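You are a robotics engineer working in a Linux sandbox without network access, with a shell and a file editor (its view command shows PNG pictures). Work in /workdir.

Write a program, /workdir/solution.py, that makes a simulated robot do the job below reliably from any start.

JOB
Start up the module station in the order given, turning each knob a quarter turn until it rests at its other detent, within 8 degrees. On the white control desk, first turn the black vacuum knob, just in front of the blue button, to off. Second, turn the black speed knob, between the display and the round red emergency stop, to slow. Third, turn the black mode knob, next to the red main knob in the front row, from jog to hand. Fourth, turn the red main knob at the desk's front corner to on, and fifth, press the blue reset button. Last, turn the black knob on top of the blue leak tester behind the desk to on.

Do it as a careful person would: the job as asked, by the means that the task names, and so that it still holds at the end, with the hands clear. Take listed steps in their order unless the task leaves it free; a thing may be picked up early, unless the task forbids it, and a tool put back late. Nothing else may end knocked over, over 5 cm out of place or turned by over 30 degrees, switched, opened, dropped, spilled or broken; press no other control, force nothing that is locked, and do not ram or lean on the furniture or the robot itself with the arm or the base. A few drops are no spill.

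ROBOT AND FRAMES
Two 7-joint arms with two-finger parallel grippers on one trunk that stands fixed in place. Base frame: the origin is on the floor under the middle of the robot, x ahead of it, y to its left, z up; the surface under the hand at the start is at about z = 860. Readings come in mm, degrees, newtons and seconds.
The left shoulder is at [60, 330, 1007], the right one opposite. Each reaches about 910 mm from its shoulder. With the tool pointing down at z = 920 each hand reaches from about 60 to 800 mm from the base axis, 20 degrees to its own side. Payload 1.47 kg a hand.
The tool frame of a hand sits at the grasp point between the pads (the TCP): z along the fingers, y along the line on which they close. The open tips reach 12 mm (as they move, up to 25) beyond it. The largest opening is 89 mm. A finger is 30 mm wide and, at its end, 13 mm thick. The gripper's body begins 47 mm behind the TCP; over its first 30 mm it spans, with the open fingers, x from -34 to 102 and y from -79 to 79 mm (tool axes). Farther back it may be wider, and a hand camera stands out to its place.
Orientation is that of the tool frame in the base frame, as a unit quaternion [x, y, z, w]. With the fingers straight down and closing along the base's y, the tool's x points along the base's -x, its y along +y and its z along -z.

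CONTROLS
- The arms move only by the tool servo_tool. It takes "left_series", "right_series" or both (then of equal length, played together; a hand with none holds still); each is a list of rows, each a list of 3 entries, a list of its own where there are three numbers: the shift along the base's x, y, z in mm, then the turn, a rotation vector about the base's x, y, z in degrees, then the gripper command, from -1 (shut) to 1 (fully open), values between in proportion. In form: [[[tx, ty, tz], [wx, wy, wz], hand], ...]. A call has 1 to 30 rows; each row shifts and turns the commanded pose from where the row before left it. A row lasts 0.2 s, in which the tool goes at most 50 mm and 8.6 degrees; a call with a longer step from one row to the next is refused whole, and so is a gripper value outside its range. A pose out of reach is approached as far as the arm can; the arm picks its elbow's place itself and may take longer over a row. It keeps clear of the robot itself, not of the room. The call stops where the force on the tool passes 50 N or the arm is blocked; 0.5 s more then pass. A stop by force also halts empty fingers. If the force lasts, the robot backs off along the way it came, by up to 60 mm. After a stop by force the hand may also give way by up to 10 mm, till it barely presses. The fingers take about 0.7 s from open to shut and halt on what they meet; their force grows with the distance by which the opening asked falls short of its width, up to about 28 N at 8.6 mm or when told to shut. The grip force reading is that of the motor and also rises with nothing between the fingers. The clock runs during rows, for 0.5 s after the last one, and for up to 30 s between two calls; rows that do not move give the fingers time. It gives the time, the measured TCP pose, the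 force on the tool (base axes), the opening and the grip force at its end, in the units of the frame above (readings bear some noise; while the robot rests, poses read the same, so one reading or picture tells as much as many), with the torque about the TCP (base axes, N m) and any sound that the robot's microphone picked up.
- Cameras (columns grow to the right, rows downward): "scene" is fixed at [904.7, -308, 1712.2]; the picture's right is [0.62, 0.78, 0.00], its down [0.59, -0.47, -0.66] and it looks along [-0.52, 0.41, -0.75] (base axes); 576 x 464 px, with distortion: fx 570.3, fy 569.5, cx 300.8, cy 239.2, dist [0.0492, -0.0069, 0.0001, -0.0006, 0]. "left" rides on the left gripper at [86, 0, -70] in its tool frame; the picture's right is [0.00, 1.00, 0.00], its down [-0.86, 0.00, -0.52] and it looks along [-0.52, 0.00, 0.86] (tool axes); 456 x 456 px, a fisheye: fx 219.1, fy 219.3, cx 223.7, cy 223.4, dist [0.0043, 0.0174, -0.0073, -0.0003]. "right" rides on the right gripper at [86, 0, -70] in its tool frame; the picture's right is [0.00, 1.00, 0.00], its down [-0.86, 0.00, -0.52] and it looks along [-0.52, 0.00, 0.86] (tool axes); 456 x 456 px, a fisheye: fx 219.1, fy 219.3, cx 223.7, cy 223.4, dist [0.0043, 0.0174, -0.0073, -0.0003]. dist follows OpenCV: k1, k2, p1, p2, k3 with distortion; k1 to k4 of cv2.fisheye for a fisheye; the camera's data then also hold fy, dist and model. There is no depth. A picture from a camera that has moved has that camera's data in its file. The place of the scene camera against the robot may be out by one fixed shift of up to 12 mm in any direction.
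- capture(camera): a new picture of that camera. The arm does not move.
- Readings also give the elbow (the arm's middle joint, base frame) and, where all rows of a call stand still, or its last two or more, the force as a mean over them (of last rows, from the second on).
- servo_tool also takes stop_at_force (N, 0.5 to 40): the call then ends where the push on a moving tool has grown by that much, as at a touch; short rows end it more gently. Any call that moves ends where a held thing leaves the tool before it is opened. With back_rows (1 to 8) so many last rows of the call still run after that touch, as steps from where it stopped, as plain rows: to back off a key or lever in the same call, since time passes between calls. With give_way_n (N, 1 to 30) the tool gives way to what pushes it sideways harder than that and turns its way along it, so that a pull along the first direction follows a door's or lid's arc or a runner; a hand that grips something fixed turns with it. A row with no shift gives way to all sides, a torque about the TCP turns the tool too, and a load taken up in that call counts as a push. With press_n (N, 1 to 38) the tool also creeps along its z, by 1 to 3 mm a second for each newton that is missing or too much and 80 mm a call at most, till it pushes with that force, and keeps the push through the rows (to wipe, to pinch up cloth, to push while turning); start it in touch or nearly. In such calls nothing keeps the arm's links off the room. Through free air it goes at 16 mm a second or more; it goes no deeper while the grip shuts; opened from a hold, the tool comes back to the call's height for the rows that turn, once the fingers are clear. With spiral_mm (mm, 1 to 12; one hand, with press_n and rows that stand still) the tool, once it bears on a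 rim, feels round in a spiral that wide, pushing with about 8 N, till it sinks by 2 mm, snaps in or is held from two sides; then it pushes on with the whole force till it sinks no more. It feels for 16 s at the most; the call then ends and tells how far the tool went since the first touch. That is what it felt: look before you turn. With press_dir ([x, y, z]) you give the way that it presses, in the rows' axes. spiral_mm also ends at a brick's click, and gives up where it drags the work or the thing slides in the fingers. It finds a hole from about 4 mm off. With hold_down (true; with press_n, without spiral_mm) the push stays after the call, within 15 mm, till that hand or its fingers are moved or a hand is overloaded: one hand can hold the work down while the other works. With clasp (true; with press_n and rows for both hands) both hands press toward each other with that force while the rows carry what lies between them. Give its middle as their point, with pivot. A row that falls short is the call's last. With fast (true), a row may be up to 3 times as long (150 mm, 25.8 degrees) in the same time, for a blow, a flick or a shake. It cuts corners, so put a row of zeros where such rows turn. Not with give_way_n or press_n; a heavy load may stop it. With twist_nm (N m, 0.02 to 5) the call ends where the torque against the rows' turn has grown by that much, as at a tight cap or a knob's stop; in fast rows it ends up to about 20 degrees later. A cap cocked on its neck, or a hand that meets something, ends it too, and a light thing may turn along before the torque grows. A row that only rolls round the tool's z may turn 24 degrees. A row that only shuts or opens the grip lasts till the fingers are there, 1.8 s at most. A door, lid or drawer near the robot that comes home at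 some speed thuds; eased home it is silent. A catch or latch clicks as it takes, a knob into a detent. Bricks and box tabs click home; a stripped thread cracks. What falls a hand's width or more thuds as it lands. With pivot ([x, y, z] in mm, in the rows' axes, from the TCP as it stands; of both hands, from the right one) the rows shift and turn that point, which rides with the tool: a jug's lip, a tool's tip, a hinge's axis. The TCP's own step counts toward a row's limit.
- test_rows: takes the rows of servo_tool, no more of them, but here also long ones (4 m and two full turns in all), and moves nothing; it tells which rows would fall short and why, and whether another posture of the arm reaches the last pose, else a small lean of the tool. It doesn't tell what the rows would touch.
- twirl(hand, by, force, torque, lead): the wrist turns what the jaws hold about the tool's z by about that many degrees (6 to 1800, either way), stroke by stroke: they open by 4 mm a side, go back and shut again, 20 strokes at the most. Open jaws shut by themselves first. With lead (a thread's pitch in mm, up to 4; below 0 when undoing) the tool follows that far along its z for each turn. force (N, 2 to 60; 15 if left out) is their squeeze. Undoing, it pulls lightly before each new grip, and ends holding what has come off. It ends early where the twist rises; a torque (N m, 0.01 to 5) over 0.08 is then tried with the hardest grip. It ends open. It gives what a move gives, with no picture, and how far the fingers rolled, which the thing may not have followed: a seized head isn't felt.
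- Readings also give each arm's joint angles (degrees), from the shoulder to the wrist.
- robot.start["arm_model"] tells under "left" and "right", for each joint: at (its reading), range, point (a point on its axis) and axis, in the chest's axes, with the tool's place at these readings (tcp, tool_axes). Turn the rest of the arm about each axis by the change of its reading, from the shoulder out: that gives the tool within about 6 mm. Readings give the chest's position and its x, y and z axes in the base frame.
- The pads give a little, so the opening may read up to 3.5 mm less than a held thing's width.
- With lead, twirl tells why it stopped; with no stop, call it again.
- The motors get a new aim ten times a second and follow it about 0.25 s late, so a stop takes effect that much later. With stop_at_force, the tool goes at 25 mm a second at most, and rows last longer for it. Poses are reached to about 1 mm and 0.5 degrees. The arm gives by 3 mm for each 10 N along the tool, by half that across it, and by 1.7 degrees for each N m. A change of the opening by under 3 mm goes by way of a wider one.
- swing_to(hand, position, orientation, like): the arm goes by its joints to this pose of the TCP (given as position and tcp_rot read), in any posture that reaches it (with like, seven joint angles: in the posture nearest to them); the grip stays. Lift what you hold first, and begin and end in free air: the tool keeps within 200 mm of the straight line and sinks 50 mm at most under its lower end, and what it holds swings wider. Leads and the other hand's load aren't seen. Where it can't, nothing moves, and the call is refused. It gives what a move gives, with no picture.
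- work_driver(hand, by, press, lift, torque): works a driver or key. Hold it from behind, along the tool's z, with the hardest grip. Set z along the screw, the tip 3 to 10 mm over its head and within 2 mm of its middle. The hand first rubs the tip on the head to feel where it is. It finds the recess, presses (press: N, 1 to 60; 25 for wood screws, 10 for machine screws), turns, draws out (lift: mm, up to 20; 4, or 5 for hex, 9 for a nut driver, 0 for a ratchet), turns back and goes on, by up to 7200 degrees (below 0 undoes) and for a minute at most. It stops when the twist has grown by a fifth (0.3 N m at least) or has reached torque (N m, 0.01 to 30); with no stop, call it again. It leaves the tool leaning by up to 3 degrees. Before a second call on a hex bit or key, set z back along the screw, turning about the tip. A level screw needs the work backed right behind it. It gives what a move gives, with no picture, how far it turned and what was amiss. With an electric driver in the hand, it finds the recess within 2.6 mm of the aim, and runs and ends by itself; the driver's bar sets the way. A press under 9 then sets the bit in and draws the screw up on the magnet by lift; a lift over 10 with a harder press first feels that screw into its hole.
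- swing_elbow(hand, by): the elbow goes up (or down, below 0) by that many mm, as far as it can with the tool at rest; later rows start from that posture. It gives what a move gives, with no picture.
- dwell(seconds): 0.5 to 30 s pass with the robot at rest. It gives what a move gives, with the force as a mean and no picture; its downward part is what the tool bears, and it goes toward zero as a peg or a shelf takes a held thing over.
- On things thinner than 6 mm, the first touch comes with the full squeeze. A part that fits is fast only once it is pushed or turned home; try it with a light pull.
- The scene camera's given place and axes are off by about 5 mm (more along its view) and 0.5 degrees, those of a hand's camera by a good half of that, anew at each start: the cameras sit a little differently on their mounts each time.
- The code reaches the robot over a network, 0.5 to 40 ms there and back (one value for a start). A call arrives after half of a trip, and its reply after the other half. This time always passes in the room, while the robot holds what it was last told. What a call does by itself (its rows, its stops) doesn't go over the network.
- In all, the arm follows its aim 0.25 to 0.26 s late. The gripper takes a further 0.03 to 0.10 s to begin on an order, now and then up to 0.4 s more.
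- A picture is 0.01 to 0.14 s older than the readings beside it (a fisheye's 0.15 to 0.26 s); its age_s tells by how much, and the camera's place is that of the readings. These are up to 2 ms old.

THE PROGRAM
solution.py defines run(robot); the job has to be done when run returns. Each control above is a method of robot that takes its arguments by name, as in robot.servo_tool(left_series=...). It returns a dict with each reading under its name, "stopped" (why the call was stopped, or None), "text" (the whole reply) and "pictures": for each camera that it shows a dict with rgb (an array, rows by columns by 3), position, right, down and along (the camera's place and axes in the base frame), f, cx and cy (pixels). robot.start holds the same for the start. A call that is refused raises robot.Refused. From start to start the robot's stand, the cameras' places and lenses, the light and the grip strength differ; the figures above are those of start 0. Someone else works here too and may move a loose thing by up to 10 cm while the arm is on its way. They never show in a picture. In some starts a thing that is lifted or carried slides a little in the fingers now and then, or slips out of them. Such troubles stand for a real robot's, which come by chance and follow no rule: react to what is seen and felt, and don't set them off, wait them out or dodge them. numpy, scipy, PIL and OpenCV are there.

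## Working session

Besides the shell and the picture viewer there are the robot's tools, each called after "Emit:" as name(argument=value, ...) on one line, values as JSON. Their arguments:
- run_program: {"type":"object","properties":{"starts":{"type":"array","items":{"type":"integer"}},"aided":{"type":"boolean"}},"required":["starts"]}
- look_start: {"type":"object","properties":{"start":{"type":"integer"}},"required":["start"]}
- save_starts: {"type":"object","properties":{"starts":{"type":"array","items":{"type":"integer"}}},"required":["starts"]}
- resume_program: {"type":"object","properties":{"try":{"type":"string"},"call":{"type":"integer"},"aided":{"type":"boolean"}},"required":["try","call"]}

Start 0 reads:
t: 0.0
left_position: [292.0, 131.8, 1266.8]
left_tcp_rot: [0.0, 1.0, 0.0, 0.0]
left_ft_force: [-0.7, 0.3, -0.5]
left_torque: [0.01, 0.01, 0.0]
left_opening: 88.8
left_grip_force: 0.0
left_joint angles: [44.6, -19.9, -2.6, 85.3, -1.0, 114.6, -138.3]
left_elbow: [27.5, 366.2, 1301.6]
right_position: [354.6, -166.2, 1268.2]
right_tcp_rot: [0.0, 1.0, 0.0, 0.0]
right_ft_force: [0.4, 0.4, 0.5]
right_torque: [-0.02, 0.02, 0.0]
right_opening: 88.7
right_grip_force: 0.1
right_joint angles: [67.5, -16.5, -27.2, 79.6, -8.2, 114.9, -142.2]
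right_elbow: [67.9, -373.9, 1302.3]
chest position: [0.0, 0.0, 1007.0]
chest axes: [[1.0, -0.0002, 0.0], [0.0002, 1.0, 0.0], [0.0, 0.0, 1.0]]
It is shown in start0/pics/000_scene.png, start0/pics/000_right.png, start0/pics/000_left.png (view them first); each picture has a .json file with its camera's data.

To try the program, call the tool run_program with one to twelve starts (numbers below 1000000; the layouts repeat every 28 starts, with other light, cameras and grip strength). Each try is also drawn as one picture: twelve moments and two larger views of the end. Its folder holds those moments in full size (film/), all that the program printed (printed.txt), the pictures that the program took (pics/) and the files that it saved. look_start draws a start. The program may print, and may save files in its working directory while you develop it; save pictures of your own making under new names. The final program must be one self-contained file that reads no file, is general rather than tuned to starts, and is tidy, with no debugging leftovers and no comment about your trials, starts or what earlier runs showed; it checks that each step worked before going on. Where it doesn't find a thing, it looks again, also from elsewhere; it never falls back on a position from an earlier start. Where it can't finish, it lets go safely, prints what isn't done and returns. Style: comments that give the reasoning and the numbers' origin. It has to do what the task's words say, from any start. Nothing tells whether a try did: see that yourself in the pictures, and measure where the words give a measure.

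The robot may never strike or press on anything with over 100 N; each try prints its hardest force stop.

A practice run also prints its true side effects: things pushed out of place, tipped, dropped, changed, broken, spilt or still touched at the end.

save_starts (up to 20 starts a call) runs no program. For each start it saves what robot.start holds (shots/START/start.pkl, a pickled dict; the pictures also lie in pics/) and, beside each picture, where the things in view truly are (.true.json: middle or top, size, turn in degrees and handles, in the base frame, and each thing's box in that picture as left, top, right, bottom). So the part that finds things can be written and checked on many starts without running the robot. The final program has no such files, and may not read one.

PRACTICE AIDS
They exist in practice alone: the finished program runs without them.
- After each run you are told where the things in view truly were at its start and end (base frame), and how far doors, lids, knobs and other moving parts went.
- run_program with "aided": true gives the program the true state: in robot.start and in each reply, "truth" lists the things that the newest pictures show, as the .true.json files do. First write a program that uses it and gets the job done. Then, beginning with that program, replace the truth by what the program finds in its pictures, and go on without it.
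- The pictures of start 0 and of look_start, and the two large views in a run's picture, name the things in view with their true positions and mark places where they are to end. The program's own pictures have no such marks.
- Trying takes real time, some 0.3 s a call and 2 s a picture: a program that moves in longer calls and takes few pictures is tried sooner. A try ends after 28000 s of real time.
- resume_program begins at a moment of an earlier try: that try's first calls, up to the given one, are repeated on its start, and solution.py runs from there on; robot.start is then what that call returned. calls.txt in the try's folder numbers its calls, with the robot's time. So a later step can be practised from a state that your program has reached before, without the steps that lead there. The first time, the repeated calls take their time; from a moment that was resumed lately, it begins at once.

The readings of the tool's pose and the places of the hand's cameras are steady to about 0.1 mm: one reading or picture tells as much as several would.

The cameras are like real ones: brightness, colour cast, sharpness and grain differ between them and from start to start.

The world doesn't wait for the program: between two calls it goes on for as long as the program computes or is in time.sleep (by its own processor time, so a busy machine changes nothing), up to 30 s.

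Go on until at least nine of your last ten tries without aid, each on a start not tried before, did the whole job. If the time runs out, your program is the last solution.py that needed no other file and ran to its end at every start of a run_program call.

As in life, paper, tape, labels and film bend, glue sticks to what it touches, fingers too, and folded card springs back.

```bash
cd /workdir; ls -laR . | head -50; cat start0/pics/*.json; nproc; python3 -V
```

```text
.:
total 16
drwxr-xr-x  4 agent agent 4096 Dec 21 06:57 .
drwxr-xr-x 22 root  root  4096 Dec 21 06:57 ..
drwxr-xr-x  2 agent agent 4096 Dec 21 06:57 pics
drwxr-xr-x  3 agent agent 4096 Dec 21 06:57 start0

./pics:
total 8
drwxr-xr-x 2 agent agent 4096 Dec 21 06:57 .
drwxr-xr-x 4 agent agent 4096 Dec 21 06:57 ..

./start0:
total 12
drwxr-xr-x 3 agent agent 4096 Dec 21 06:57 .
drwxr-xr-x 4 agent agent 4096 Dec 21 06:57 ..
drwxr-xr-x 2 agent agent 4096 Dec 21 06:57 pics

./start0/pics:
total 896
drwxr-xr-x 2 agent agent   4096 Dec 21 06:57 .
drwxr-xr-x 3 agent agent   4096 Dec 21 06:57 ..
-rw-r--r-- 1 agent agent    271 Jan  1  1970 000_left.json
-rw-r--r-- 1 agent agent 258960 Jan  1  1970 000_left.png
-rw-r--r-- 1 agent agent    272 Jan  1  1970 000_right.json
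-rw-r--r-- 1 agent agent 268556 Jan  1  1970 000_right.png
-rw-r--r-- 1 agent agent    271 Jan  1  1970 000_scene.json
-rw-r--r-- 1 agent agent 361530 Jan  1  1970 000_scene.png
{"position": [206.2, 131.9, 1336.3], "right": [0.0009, 1.0, 0.0004], "down": [0.8554, -0.0011, 0.5179], "along": [0.5179, -0.0002, -0.8554], "f": 219.1, "cx": 223.7, "cy": 223.4, "fy": 219.3, "dist": [0.0043, 0.0174, -0.0073, -0.0003], "model": "fisheye", "age_s": 0.203}{"position": [267.7, -165.5, 1338.1], "right": [0.0013, 1.0, 0.0004], "down": [0.8554, -0.0012, 0.5181], "along": [0.5181, -0.0002, -0.8554], "f": 219.1, "cx": 223.7, "cy": 223.4, "fy": 219.3, "dist": [0.0043, 0.0174, -0.0073, -0.0003], "model": "fisheye", "age_s": 0.158}{"position": [904.7, -308.0, 1712.2], "right": [0.622, 0.783, 0.0], "down": [0.5883, -0.4673, -0.66], "along": [-0.5168, 0.4105, -0.7513], "f": 570.3, "cx": 300.8, "cy": 239.2, "fy": 569.5, "dist": [0.0492, -0.0069, 0.0001, -0.0006, 0], "model": "radial", "age_s": 0.039}2
Python 3.13.15
```

View /workdir/start0/pics/000_scene.png

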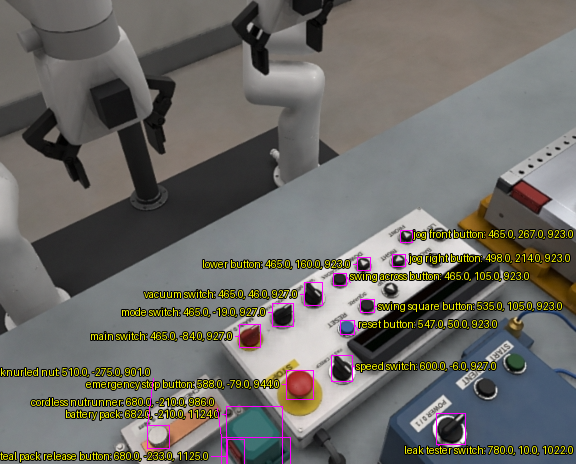

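View /workdir/start0/pics/000_right.png

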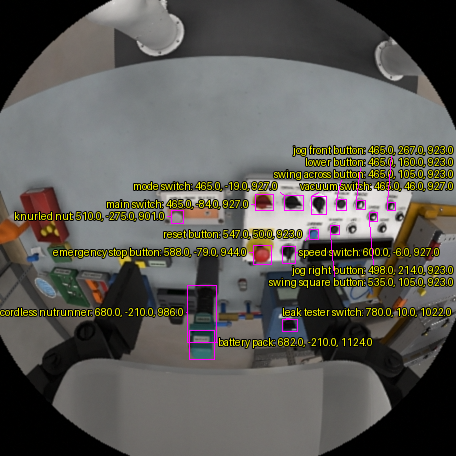

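View /workdir/start0/pics/000_left.png

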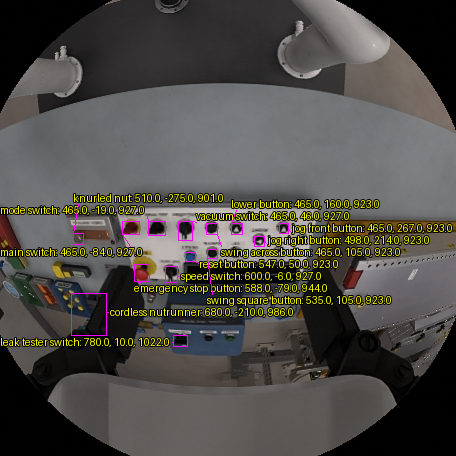

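Emit:
save_starts(starts=[0,1,2,3,4,5,6,7,8,9,10,11,12,13])

```text
shots/0: start.pkl, pics/000_scene.true.json, pics/000_right.true.json, pics/000_left.true.json
shots/1: start.pkl, pics/000_scene.true.json, pics/000_right.true.json, pics/000_left.true.json
shots/2: start.pkl, pics/000_scene.true.json, pics/000_right.true.json, pics/000_left.true.json
shots/3: start.pkl, pics/000_scene.true.json, pics/000_right.true.json, pics/000_left.true.json
shots/4: start.pkl, pics/000_scene.true.json, pics/000_right.true.json, pics/000_left.true.json
shots/5: start.pkl, pics/000_scene.true.json, pics/000_right.true.json, pics/000_left.true.json
shots/6: start.pkl, pics/000_scene.true.json, pics/000_right.true.json, pics/000_left.true.json
shots/7: start.pkl, pics/000_scene.true.json, pics/000_right.true.json, pics/000_left.true.json
shots/8: start.pkl, pics/000_scene.true.json, pics/000_right.true.json, pics/000_left.true.json
shots/9: start.pkl, pics/000_scene.true.json, pics/000_right.true.json, pics/000_left.true.json
shots/10: start.pkl, pics/000_scene.true.json, pics/000_right.true.json, pics/000_left.true.json
shots/11: start.pkl, pics/000_scene.true.json, pics/000_right.true.json, pics/000_left.true.json
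shots/12: start.pkl, pics/000_scene.true.json, pics/000_right.true.json, pics/000_left.true.json
shots/13: start.pkl, pics/000_scene.true.json, pics/000_right.true.json, pics/000_left.true.json
```

```bash
cd /workdir; ls -R shots | head -40; cat shots/0/pics/*scene.true.json shots/0/*scene.true.json 2>/dev/null; pip list 2>/dev/null
```

```text
shots:
0
1
10
11
12
13
2
3
4
5
6
7
8
9

shots/0:
pics
start.pkl

shots/0/pics:
000_left.json
000_left.png
000_left.true.json
000_right.json
000_right.png
000_right.true.json
000_scene.json
000_scene.png
000_scene.true.json

shots/1:
pics
start.pkl

shots/1/pics:
000_left.json
000_left.png
000_left.true.json
000_right.json
{"time_s": 0.0, "things": [{"name": "vacuum switch", "centre": [465.0, 46.0, 927.0], "handles": [[465.0, 46.0, 935.0]], "moves": "turns", "axis": [0.0, 0.0, -1.0], "pivot": [465.0, 46.0, 915.0], "now": 90.0, "shut_open": [0.0, 90.0], "box": [304, 282, 322, 305]}, {"name": "speed switch", "centre": [600.0, -6.0, 927.0], "handles": [[600.0, -6.0, 935.0]], "moves": "turns", "axis": [0.0, 0.0, -1.0], "pivot": [600.0, -6.0, 915.0], "now": 90.0, "shut_open": [0.0, 90.0], "box": [331, 355, 352, 381]}, {"name": "mode switch", "centre": [465.0, -19.0, 927.0], "handles": [[465.0, -19.0, 935.0]], "moves": "turns", "axis": [0.0, 0.0, -1.0], "pivot": [465.0, -19.0, 915.0], "now": 0.0, "shut_open": [0.0, 90.0], "box": [272, 303, 293, 326]}, {"name": "main switch", "centre": [465.0, -84.0, 927.0], "handles": [[465.0, -84.0, 935.0]], "moves": "turns", "axis": [0.0, 0.0, -1.0], "pivot": [465.0, -84.0, 915.0], "now": 0.0, "shut_open": [0.0, 90.0], "box": [239, 324, 260, 347]}, {"name": "reset button", "centre": [547.0, 50.0, 923.0], "handles": [[547.0, 50.0, 927.0]], "moves": "slides", "axis": [0.0, 0.0, -1.0], "now": -0.0, "shut_open":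 [0.0, 4.0], "box": [340, 320, 354, 334]}, {"name": "leak tester switch", "centre": [780.0, 10.0, 1022.0], "handles": [[780.0, 10.0, 1030.0]], "moves": "turns", "axis": [0.0, 0.0, -1.0], "pivot": [780.0, 10.0, 1010.0], "now": 0.0, "shut_open": [0.0, 90.0], "box": [436, 413, 465, 444]}, {"name": "battery pack", "centre": [682.0, -210.0, 1124.0], "size": [42.0, 50.0, 55.0], "yaw": -90.0, "tilt": 0, "foot_top_z": [1096.0, 1151.0], "box": [226, 406, 282, 476]}, {"name": "teal pack release button", "centre": [680.0, -233.0, 1125.0], "handles": [[680.0, -236.0, 1133.0]], "moves": "turns", "axis": [-1.0, 0.0, 0.0], "pivot": [680.0, -232.0, 1110.0], "now": -0.0, "shut_open": [0.0, 8.0], "box": [227, 439, 244, 469]}, {"name": "swing across button", "centre": [465.0, 105.0, 923.0], "handles": [[465.0, 105.0, 927.0]], "moves": "slides", "axis": [0.0, 0.0, -1.0], "now": -0.0, "shut_open": [0.0, 4.0], "box": [333, 273, 346, 285]}, {"name": "lower button", "centre": [465.0, 160.0, 923.0], "handles": [[465.0, 160.0, 927.0]], "moves": "slides", "axis": [0.0, 0.0, -1.0], "now": -0.0, "shut_open": [0.0, 4.0], "box": [357, 257, 370, 270]}, {"name": "jog front button", "centre": [465.0, 267.0, 923.0], "handles": [[465.0, 267.0, 927.0]], "moves": "slides", "axis": [0.0, 0.0, -1.0], "now": -0.0, "shut_open": [0.0, 4.0], "box": [400, 230, 412, 242]}, {"name": "jog right button", "centre": [498.0, 214.0, 923.0], "handles": [[498.0, 214.0, 927.0]], "moves": "slides", "axis": [0.0, 0.0, -1.0], "now": -0.0, "shut_open": [0.0, 4.0], "box": [392, 254, 405, 266]}, {"name": "emergency stop button", "centre": [588.0, -79.0, 944.0], "handles": [[588.0, -79.0, 951.0]], "moves": "slides", "axis": [0.0, 0.0, -1.0], "now": 0.0, "shut_open": [0.0, 8.0], "box": [286, 370, 313, 399]}, {"name": "cordless nutrunner",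 "centre": [680.0, -210.0, 986.0], "size": [52.0, 56.0, 240.0], "yaw": -90.0, "tilt": 0, "foot_top_z": [866.0, 1106.0], "box": [221, 437, 290, 479]}, {"name": "knurled nut", "centre": [510.0, -275.0, 901.0], "size": [28.0, 28.0, 23.0], "yaw": -90.0, "tilt": 0, "foot_top_z": [889.0, 912.0], "box": [147, 425, 169, 448]}, {"name": "swing square button", "centre": [535.0, 105.0, 923.0], "handles": [[535.0, 105.0, 927.0]], "moves": "slides", "axis": [0.0, 0.0, -1.0], "now": -0.0, "shut_open": [0.0, 4.0], "box": [360, 299, 374, 312]}]}
```

Emit:
save_starts(starts=[14,15,16,17,18,19,20,21,22,23,24,25,26,27,28,29,56,57])

```text
shots/14: start.pkl, pics/000_scene.true.json, pics/000_right.true.json, pics/000_left.true.json
shots/15: start.pkl, pics/000_scene.true.json, pics/000_right.true.json, pics/000_left.true.json
shots/16: start.pkl, pics/000_scene.true.json, pics/000_right.true.json, pics/000_left.true.json
shots/17: start.pkl, pics/000_scene.true.json, pics/000_right.true.json, pics/000_left.true.json
shots/18: start.pkl, pics/000_scene.true.json, pics/000_right.true.json, pics/000_left.true.json
shots/19: start.pkl, pics/000_scene.true.json, pics/000_right.true.json, pics/000_left.true.json
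shots/20: start.pkl, pics/000_scene.true.json, pics/000_right.true.json, pics/000_left.true.json
shots/21: start.pkl, pics/000_scene.true.json, pics/000_right.true.json, pics/000_left.true.json
shots/22: start.pkl, pics/000_scene.true.json, pics/000_right.true.json, pics/000_left.true.json
shots/23: start.pkl, pics/000_scene.true.json, pics/000_right.true.json, pics/000_left.true.json
shots/24: start.pkl, pics/000_scene.true.json, pics/000_right.true.json, pics/000_left.true.json
shots/25: start.pkl, pics/000_scene.true.json, pics/000_right.true.json, pics/000_left.true.json
shots/26: start.pkl, pics/000_scene.true.json, pics/000_right.true.json, pics/000_left.true.json
shots/27: start.pkl, pics/000_scene.true.json, pics/000_right.true.json, pics/000_left.true.json
shots/28: start.pkl, pics/000_scene.true.json, pics/000_right.true.json, pics/000_left.true.json
shots/29: start.pkl, pics/000_scene.true.json, pics/000_right.true.json, pics/000_left.true.json
shots/56: start.pkl, pics/000_scene.true.json, pics/000_right.true.json, pics/000_left.true.json
shots/57: start.pkl, pics/000_scene.true.json, pics/000_right.true.json, pics/000_left.true.json
```

```bash
cd /workdir; cat > tab.py <<'E'
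import json,pickle,glob,numpy as np
for s in sorted(int(x.split('/')[1]) for x in glob.glob('shots/*')):
    T={}
    for c in ('scene','left','right'):
        for t in json.load(open(f'shots/{s}/pics/000_{c}.true.json'))['things']: T[t['name']]=t
    st=pickle.load(open(f'shots/{s}/start.pkl','rb'))
    print(s,[ (n[:5],T[n].get('pivot',T[n]['centre']),T[n].get('now')) for n in ('vacuum switch','speed switch','mode switch','main switch','leak tester switch','cordless nutrunner') if n in T], st['left_position'],st['right_position'])
print(st.keys()); print(st['arm_model']); print(st['text']); print({k:v for k,v in st['pictures']['left'].items() if k!='rgb'})
E
python3 tab.py; python3 -c "import cv2,scipy,numpy;print(cv2.__version__,scipy.__version__,numpy.__version__)"
```

```text
0 [('vacuu', [465.0, 46.0, 915.0], 90.0), ('speed', [600.0, -6.0, 915.0], 90.0), ('mode ', [465.0, -19.0, 915.0], 0.0), ('main ', [465.0, -84.0, 915.0], 0.0), ('leak ', [780.0, 10.0, 1010.0], 0.0), ('cordl', [680.0, -210.0, 986.0], None)] [292.0, 131.8, 1266.8] [354.6, -166.2, 1268.2]
1 [('vacuu', [465.0, 146.0, 915.0], 90.0), ('speed', [600.0, 94.0, 915.0], 90.0), ('mode ', [465.0, 81.0, 915.0], 0.0), ('main ', [465.0, 16.0, 915.0], 0.0), ('leak ', [780.0, 110.0, 1010.0], 0.0), ('cordl', [680.0, -110.0, 986.0], None)] [331.3, 209.1, 1242.3] [388.6, -47.9, 1207.0]
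2 [('vacuu', [465.0, 96.0, 915.0], 90.0), ('speed', [600.0, 44.0, 915.0], 90.0), ('mode ', [465.0, 31.0, 915.0], 0.0), ('main ', [465.0, -34.0, 915.0], 0.0), ('leak ', [780.0, 60.0, 1010.0], 0.0), ('cordl', [680.0, -160.0, 986.0], None)] [290.6, 135.0, 1288.6] [372.3, -121.8, 1225.6]
3 [('vacuu', [465.0, 46.0, 915.0], 90.0), ('speed', [600.0, -6.0, 915.0], 90.0), ('mode ', [465.0, -19.0, 915.0], 0.0), ('main ', [465.0, -84.0, 915.0], 0.0), ('leak ', [780.0, 10.0, 1010.0], 0.0)] [369.4, 129.4, 1234.9] [366.8, -136.8, 1210.8]
4 [('vacuu', [465.0, 146.0, 915.0], 90.0), ('speed', [600.0, 94.0, 915.0], 90.0), ('mode ', [465.0, 81.0, 915.0], 0.0), ('main ', [465.0, 16.0, 915.0], 0.0), ('leak ', [780.0, 110.0, 1010.0], 0.0), ('cordl', [680.0, -110.0, 986.0], None)] [340.9, 193.0, 1250.3] [383.8, -77.1, 1208.6]
5 [('vacuu', [465.0, 96.0, 915.0], 90.0), ('speed', [600.0, 44.0, 915.0], 90.0), ('mode ', [465.0, 31.0, 915.0], 0.0), ('main ', [465.0, -34.0, 915.0], 0.0), ('leak ', [780.0, 60.0, 1010.0], 0.0)] [352.3, 171.2, 1233.1] [373.6, -117.1, 1221.6]
6 [('vacuu', [465.0, 146.0, 915.0], 90.0), ('speed', [600.0, 94.0, 915.0], 90.0), ('mode ', [465.0, 81.0, 915.0], 0.0), ('main ', [465.0, 16.0, 915.0], 0.0), ('leak ', [780.0, 110.0, 1010.0], 0.0)] [320.1, 225.7, 1190.1] [310.7, -77.5, 1266.1]
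7 [('vacuu', [465.0, 96.0, 915.0], 90.0), ('speed', [600.0, 44.0, 915.0], 90.0), ('mode ', [465.0, 31.0, 915.0], 0.0), ('main ', [465.0, -34.0, 915.0], 0.0), ('leak ', [780.0, 60.0, 1010.0], 0.0), ('cordl', [680.0, -160.0, 986.0], None)] [269.9, 172.1, 1298.5] [363.1, -146.2, 1197.2]
8 [('vacuu', [465.0, 146.0, 915.0], 90.0), ('speed', [600.0, 94.0, 915.0], 90.0), ('mode ', [465.0, 81.0, 915.0], 0.0), ('main ', [465.0, 16.0, 915.0], 0.0), ('leak ', [780.0, 110.0, 1010.0], 0.0), ('cordl', [680.0, -110.0, 986.0], None)] [314.7, 233.3, 1234.0] [387.5, -57.1, 1204.8]
9 [('vacuu', [465.0, 96.0, 915.0], 90.0), ('speed', [600.0, 44.0, 915.0], 90.0), ('mode ', [465.0, 31.0, 915.0], 0.0), ('main ', [465.0, -34.0, 915.0], 0.0), ('leak ', [780.0, 60.0, 1010.0], 0.0)] [324.2, 219.4, 1228.9] [304.9, -98.6, 1252.1]
10 [('vacuu', [465.0, 146.0, 915.0], 90.0), ('speed', [600.0, 94.0, 915.0], 90.0), ('mode ', [465.0, 81.0, 915.0], 0.0), ('main ', [465.0, 16.0, 915.0], 0.0), ('leak ', [780.0, 110.0, 1010.0], 0.0), ('cordl', [680.0, -110.0, 986.0], None)] [311.5, 237.0, 1195.2] [384.6, -72.4, 1170.0]
11 [('vacuu', [465.0, 96.0, 915.0], 90.0), ('speed', [600.0, 44.0, 915.0], 90.0), ('mode ', [465.0, 31.0, 915.0], 0.0), ('main ', [465.0, -34.0, 915.0], 0.0), ('leak ', [780.0, 60.0, 1010.0], 0.0), ('cordl', [680.0, -160.0, 986.0], None)] [330.7, 210.0, 1241.5] [365.4, -141.0, 1248.4]
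12 [('vacuu', [465.0, 146.0, 915.0], 90.0), ('speed', [600.0, 94.0, 915.0], 90.0), ('mode ', [465.0, 81.0, 915.0], 0.0), ('main ', [465.0, 16.0, 915.0], 0.0), ('leak ', [780.0, 110.0, 1010.0], 0.0), ('cordl', [680.0, -110.0, 986.0], None)] [279.2, 157.3, 1283.8] [313.9, -64.2, 1266.3]
13 [('vacuu', [465.0, 96.0, 915.0], 90.0), ('speed', [600.0, 44.0, 915.0], 90.0), ('mode ', [465.0, 31.0, 915.0], 0.0), ('main ', [465.0, -34.0, 915.0], 0.0), ('leak ', [780.0, 60.0, 1010.0], 0.0)] [336.5, 200.4, 1190.3] [309.6, -82.5, 1267.5]
14 [('vacuu', [465.0, 146.0, 915.0], 90.0), ('speed', [600.0, 94.0, 915.0], 90.0), ('mode ', [465.0, 81.0, 915.0], 0.0), ('main ', [465.0, 16.0, 915.0], 0.0), ('leak ', [780.0, 110.0, 1010.0], 0.0), ('cordl', [680.0, -110.0, 986.0], None)] [306.2, 243.9, 1286.9] [317.4, -43.1, 1170.1]
15 [('vacuu', [465.0, 96.0, 915.0], 90.0), ('speed', [600.0, 44.0, 915.0], 90.0), ('mode ', [465.0, 31.0, 915.0], 0.0), ('main ', [465.0, -34.0, 915.0], 0.0), ('leak ', [780.0, 60.0, 1010.0], 0.0), ('cordl', [680.0, -160.0, 986.0], None)] [287.6, 141.2, 1277.8] [366.3, -138.1, 1204.8]
16 [('vacuu', [465.0, 146.0, 915.0], 90.0), ('speed', [600.0, 94.0, 915.0], 90.0), ('mode ', [465.0, 81.0, 915.0], 0.0), ('main ', [465.0, 16.0, 915.0], 0.0), ('leak ', [780.0, 110.0, 1010.0], 0.0), ('cordl', [680.0, -110.0, 986.0], None)] [402.0, 229.3, 1231.9] [379.5, -96.8, 1223.4]
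17 [('vacuu', [465.0, 96.0, 915.0], 90.0), ('speed', [600.0, 44.0, 915.0], 90.0), ('mode ', [465.0, 31.0, 915.0], 0.0), ('main ', [465.0, -34.0, 915.0], 0.0), ('leak ', [780.0, 60.0, 1010.0], 0.0), ('cordl', [680.0, -160.0, 986.0], None)] [332.0, 207.8, 1223.3] [381.9, -85.1, 1210.9]
18 [('vacuu', [465.0, 146.0, 915.0], 90.0), ('speed', [600.0, 94.0, 915.0], 90.0), ('mode ', [465.0, 81.0, 915.0], 0.0), ('main ', [465.0, 16.0, 915.0], 0.0), ('leak ', [780.0, 110.0, 1010.0], 0.0), ('cordl', [680.0, -110.0, 986.0], None)] [333.5, 205.5, 1217.1] [379.2, -97.5, 1215.7]
19 [('vacuu', [465.0, 96.0, 915.0], 90.0), ('speed', [600.0, 44.0, 915.0], 90.0), ('mode ', [465.0, 31.0, 915.0], 0.0), ('main ', [465.0, -34.0, 915.0], 0.0), ('leak ', [780.0, 60.0, 1010.0], 0.0), ('cordl', [680.0, -160.0, 986.0], None)] [354.2, 167.1, 1245.8] [367.7, -134.6, 1209.2]
20 [('vacuu', [465.0, 146.0, 915.0], 90.0), ('speed', [600.0, 94.0, 915.0], 90.0), ('mode ', [465.0, 81.0, 915.0], 0.0), ('main ', [465.0, 16.0, 915.0], 0.0), ('leak ', [780.0, 110.0, 1010.0], 0.0), ('cordl', [680.0, -110.0, 986.0], None)] [316.8, 230.4, 1199.3] [388.8, -47.7, 1192.3]
21 [('vacuu', [465.0, 96.0, 915.0], 90.0), ('speed', [600.0, 44.0, 915.0], 90.0), ('mode ', [465.0, 31.0, 915.0], 0.0), ('main ', [465.0, -34.0, 915.0], 0.0), ('leak ', [780.0, 60.0, 1010.0], 0.0)] [334.9, 202.9, 1191.5] [373.8, -116.0, 1214.0]
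22 [('vacuu', [465.0, 96.0, 915.0], 90.0), ('speed', [600.0, 44.0, 915.0], 90.0), ('mode ', [465.0, 31.0, 915.0], 0.0), ('main ', [465.0, -34.0, 915.0], 0.0), ('leak ', [780.0, 60.0, 1010.0], 0.0)] [358.8, 157.3, 1235.2] [301.1, -109.4, 1278.3]
23 [('vacuu', [465.0, 96.0, 915.0], 90.0), ('speed', [600.0, 44.0, 915.0], 90.0), ('mode ', [465.0, 31.0, 915.0], 0.0), ('main ', [465.0, -34.0, 915.0], 0.0), ('leak ', [780.0, 60.0, 1010.0], 0.0), ('cordl', [680.0, -160.0, 986.0], None)] [354.9, 165.5, 1220.2] [380.0, -95.3, 1194.3]
24 [('vacuu', [465.0, 96.0, 915.0], 90.0), ('speed', [600.0, 44.0, 915.0], 90.0), ('mode ', [465.0, 31.0, 915.0], 0.0), ('main ', [465.0, -34.0, 915.0], 0.0), ('leak ', [780.0, 60.0, 1010.0], 0.0)] [349.0, 178.0, 1258.2] [308.1, -87.6, 1296.1]
25 [('vacuu', [465.0, 96.0, 915.0], 90.0), ('speed', [600.0, 44.0, 915.0], 90.0), ('mode ', [465.0, 31.0, 915.0], 0.0), ('main ', [465.0, -34.0, 915.0], 0.0), ('leak ', [780.0, 60.0, 1010.0], 0.0), ('cordl', [680.0, -160.0, 986.0], None)] [336.3, 201.2, 1231.2] [371.8, -123.5, 1212.1]
26 [('vacuu', [465.0, 96.0, 915.0], 90.0), ('speed', [600.0, 44.0, 915.0], 90.0), ('mode ', [465.0, 31.0, 915.0], 0.0), ('main ', [465.0, -34.0, 915.0], 0.0), ('leak ', [780.0, 60.0, 1010.0], 0.0)] [326.5, 215.9, 1246.7] [302.3, -106.0, 1291.1]
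27 [('vacuu', [465.0, 96.0, 915.0], 90.0), ('speed', [600.0, 44.0, 915.0], 90.0), ('mode ', [465.0, 31.0, 915.0], 0.0), ('main ', [465.0, -34.0, 915.0], 0.0), ('leak ', [780.0, 60.0, 1010.0], 0.0), ('cordl', [680.0, -160.0, 986.0], None)] [264.9, 180.4, 1295.1] [377.8, -102.9, 1217.2]
28 [('vacuu', [465.0, 46.0, 915.0], 90.0), ('speed', [600.0, -6.0, 915.0], 90.0), ('mode ', [465.0, -19.0, 915.0], 0.0), ('main ', [465.0, -84.0, 915.0], 0.0), ('leak ', [780.0, 10.0, 1010.0], 0.0), ('cordl', [680.0, -210.0, 986.0], None)] [289.1, 138.5, 1285.6] [352.9, -170.1, 1243.2]
29 [('vacuu', [465.0, 146.0, 915.0], 90.0), ('speed', [600.0, 94.0, 915.0], 90.0), ('mode ', [465.0, 81.0, 915.0], 0.0), ('main ', [465.0, 16.0, 915.0], 0.0), ('leak ', [780.0, 110.0, 1010.0], 0.0), ('cordl', [680.0, -110.0, 986.0], None)] [328.9, 212.2, 1282.1] [375.1, -113.0, 1196.7]
56 [('vacuu', [465.0, 46.0, 915.0], 90.0), ('speed', [600.0, -6.0, 915.0], 90.0), ('mode ', [465.0, -19.0, 915.0], 0.0), ('main ', [465.0, -84.0, 915.0], 0.0), ('leak ', [780.0, 10.0, 1010.0], 0.0)] [346.1, 182.8, 1240.9] [307.2, -91.5, 1286.0]
57 [('vacuu', [465.0, 146.0, 915.0], 90.0), ('speed', [600.0, 94.0, 915.0], 90.0), ('mode ', [465.0, 81.0, 915.0], 0.0), ('main ', [465.0, 16.0, 915.0], 0.0), ('leak ', [780.0, 110.0, 1010.0], 0.0), ('cordl', [680.0, -110.0, 986.0], None)] [314.1, 233.9, 1293.7] [314.2, -62.4, 1246.8]
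dict_keys(['stopped', 'text', 't', 'left_position', 'left_tcp_rot', 'left_ft_force', 'left_torque', 'left_opening', 'left_grip_force', 'left_joint angles', 'left_elbow', 'right_position', 'right_tcp_rot', 'right_ft_force', 'right_torque', 'right_opening', 'right_grip_force', 'right_joint angles', 'right_elbow', 'chest position', 'chest axes', 'pictures', 'arm_model'])
{'left': {'at': [75.91, -27.77, -28.57, 79.96, -15.56, 123.86, -138.66], 'range': [[-175.0, 175.0], [-116.0, 118.0], [-175.0, 175.0], [-3.0, 181.0], [-175.0, 175.0], [-95.0, 178.0], [-175.0, 175.0]], 'point': [[60.0, 330.0, 0.0], [60.0, 330.0, 0.0], [26.8, 462.4, 259.2], [61.0, 429.0, 280.7], [257.1, 284.2, 533.6], [257.1, 284.2, 533.6], [314.1, 233.9, 436.6]], 'axis': [[0.0, 0.0, -1.0], [0.9699, 0.2435, 0.0], [0.1135, -0.4519, -0.8848], [0.7487, 0.6243, -0.2229], [-0.6233, 0.5486, -0.5572], [0.6607, 0.7506, -0.0001], [0.0, 0.0001, 1.0]], 'slides': [False, False, False, False, False, False, False], 'tcp': [314.1, 233.9, 286.8], 'tool_axes': [[-1.0, 0.0002, 0.0], [0.0002, 1.0, -0.0001], [0.0, -0.0001, -1.0]]}, 'right': {'at': [41.55, -10.74, 3.96, 80.9, 0.78, 109.81, -134.29], 'range': [[-175.0, 175.0], [-116.0, 118.0], [-175.0, 175.0], [-3.0, 181.0], [-175.0, 175.0], [-95.0, 178.0], [-175.0, 175.0]], 'point': [[60.0, -330.0, 0.0], [60.0, -330.0, 0.0], [19.1, -366.2, 287.9], [55.2, -329.4, 297.6], [261.2, -116.8, 486.6], [261.2, -116.8, 486.6], [314.2, -62.4, 389.6]], 'axis': [[0.0, 0.0, 1.0], [-0.6633, 0.7484, 0.0], [-0.1395, -0.1236, 0.9825], [-0.7124, 0.7017, -0.0129], [0.6571, 0.6733, 0.339], [-0.7157, 0.6984, 0.0], [0.0, 0.0, -1.0]], 'slides': [False, False, False, False, False, False, False], 'tcp': [314.2, -62.4, 239.8], 'tool_axes': [[-1.0, 0.0002, 0.0], [0.0002, 1.0, 0.0], [0.0, 0.0, -1.0]]}}
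t: 0.0
left_position: [314.1, 233.9, 1293.7]
left_tcp_rot: [0.0, 1.0, 0.0, 0.0]
left_ft_force: [0.1, 0.2, 0.0]
left_torque: [0.02, 0.01, -0.03]
left_opening: 88.7
left_grip_force: 0.0
left_joint angles: [75.9, -27.8, -28.6, 80.0, -15.6, 123.9, -138.7]
left_elbow: [59.4, 427.8, 1287.7]
right_position: [314.2, -62.4, 1246.8]
right_tcp_rot: [0.0, 1.0, 0.0, 0.0]
right_ft_force: [1.0, 0.3, -0.2]
right_torque: [0.0, 0.02, 0.01]
right_opening: 88.6
right_grip_force: 0.1
right_joint angles: [41.5, -10.7, 4.0, 80.9, 0.8, 109.8, -134.3]
right_elbow: [52.8, -329.0, 1304.6]
chest position: [-0.1, -0.1, 1007.1]
chest axes: [[1.0, -0.0002, 0.0], [0.0002, 1.0, 0.0], [0.0, 0.0, 1.0]]
{'position': array([ 227.6,  233.3, 1363.4]), 'right': array([-1.e-04,  1.e+00, -1.e-03]), 'down': array([8.551e-01, 6.000e-04, 5.183e-01]), 'along': array([ 5.183e-01, -8.000e-04, -8.551e-01]), 'f': 219.1, 'cx': 223.7, 'cy': 223.4, 'fy': 219.3, 'dist': array([ 0.0043,  0.0174, -0.0073, -0.0003]), 'model': 'fisheye', 'age_s': 0.175}
4.12.0 1.16.1 2.3.5
```

```bash
cd /workdir; cat > mont.py <<'E'
import sys,cv2,numpy as np
out=sys.argv[1]; cols=int(sys.argv[2]); sc=float(sys.argv[3])
ims=[cv2.imread(f) for f in sys.argv[4:]]
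ims=[cv2.resize(i,None,fx=sc,fy=sc,interpolation=cv2.INTER_CUBIC if sc>1 else cv2.INTER_AREA) for i in ims]
h=max(i.shape[0] for i in ims); w=max(i.shape[1] for i in ims)
rows=(len(ims)+cols-1)//cols
M=np.zeros((rows*h,cols*w,3),np.uint8)
for k,i in enumerate(ims): M[k//cols*h:k//cols*h+i.shape[0],k%cols*w:k%cols*w+i.shape[1]]=i
cv2.imwrite(out,M)
E
mkdir -p v; python3 mont.py v/a.png 3 1 shots/{0,1,2,3,4,5,6,7,8}/pics/000_scene.png;  python3 mont.py v/b.png 4 1 shots/{0,1,2,3,4,5}/pics/000_{left,right}.png; python3 mont.py v/c.png 1 2.5 shots/0/pics/000_scene.png
```

```text
(no output)
```

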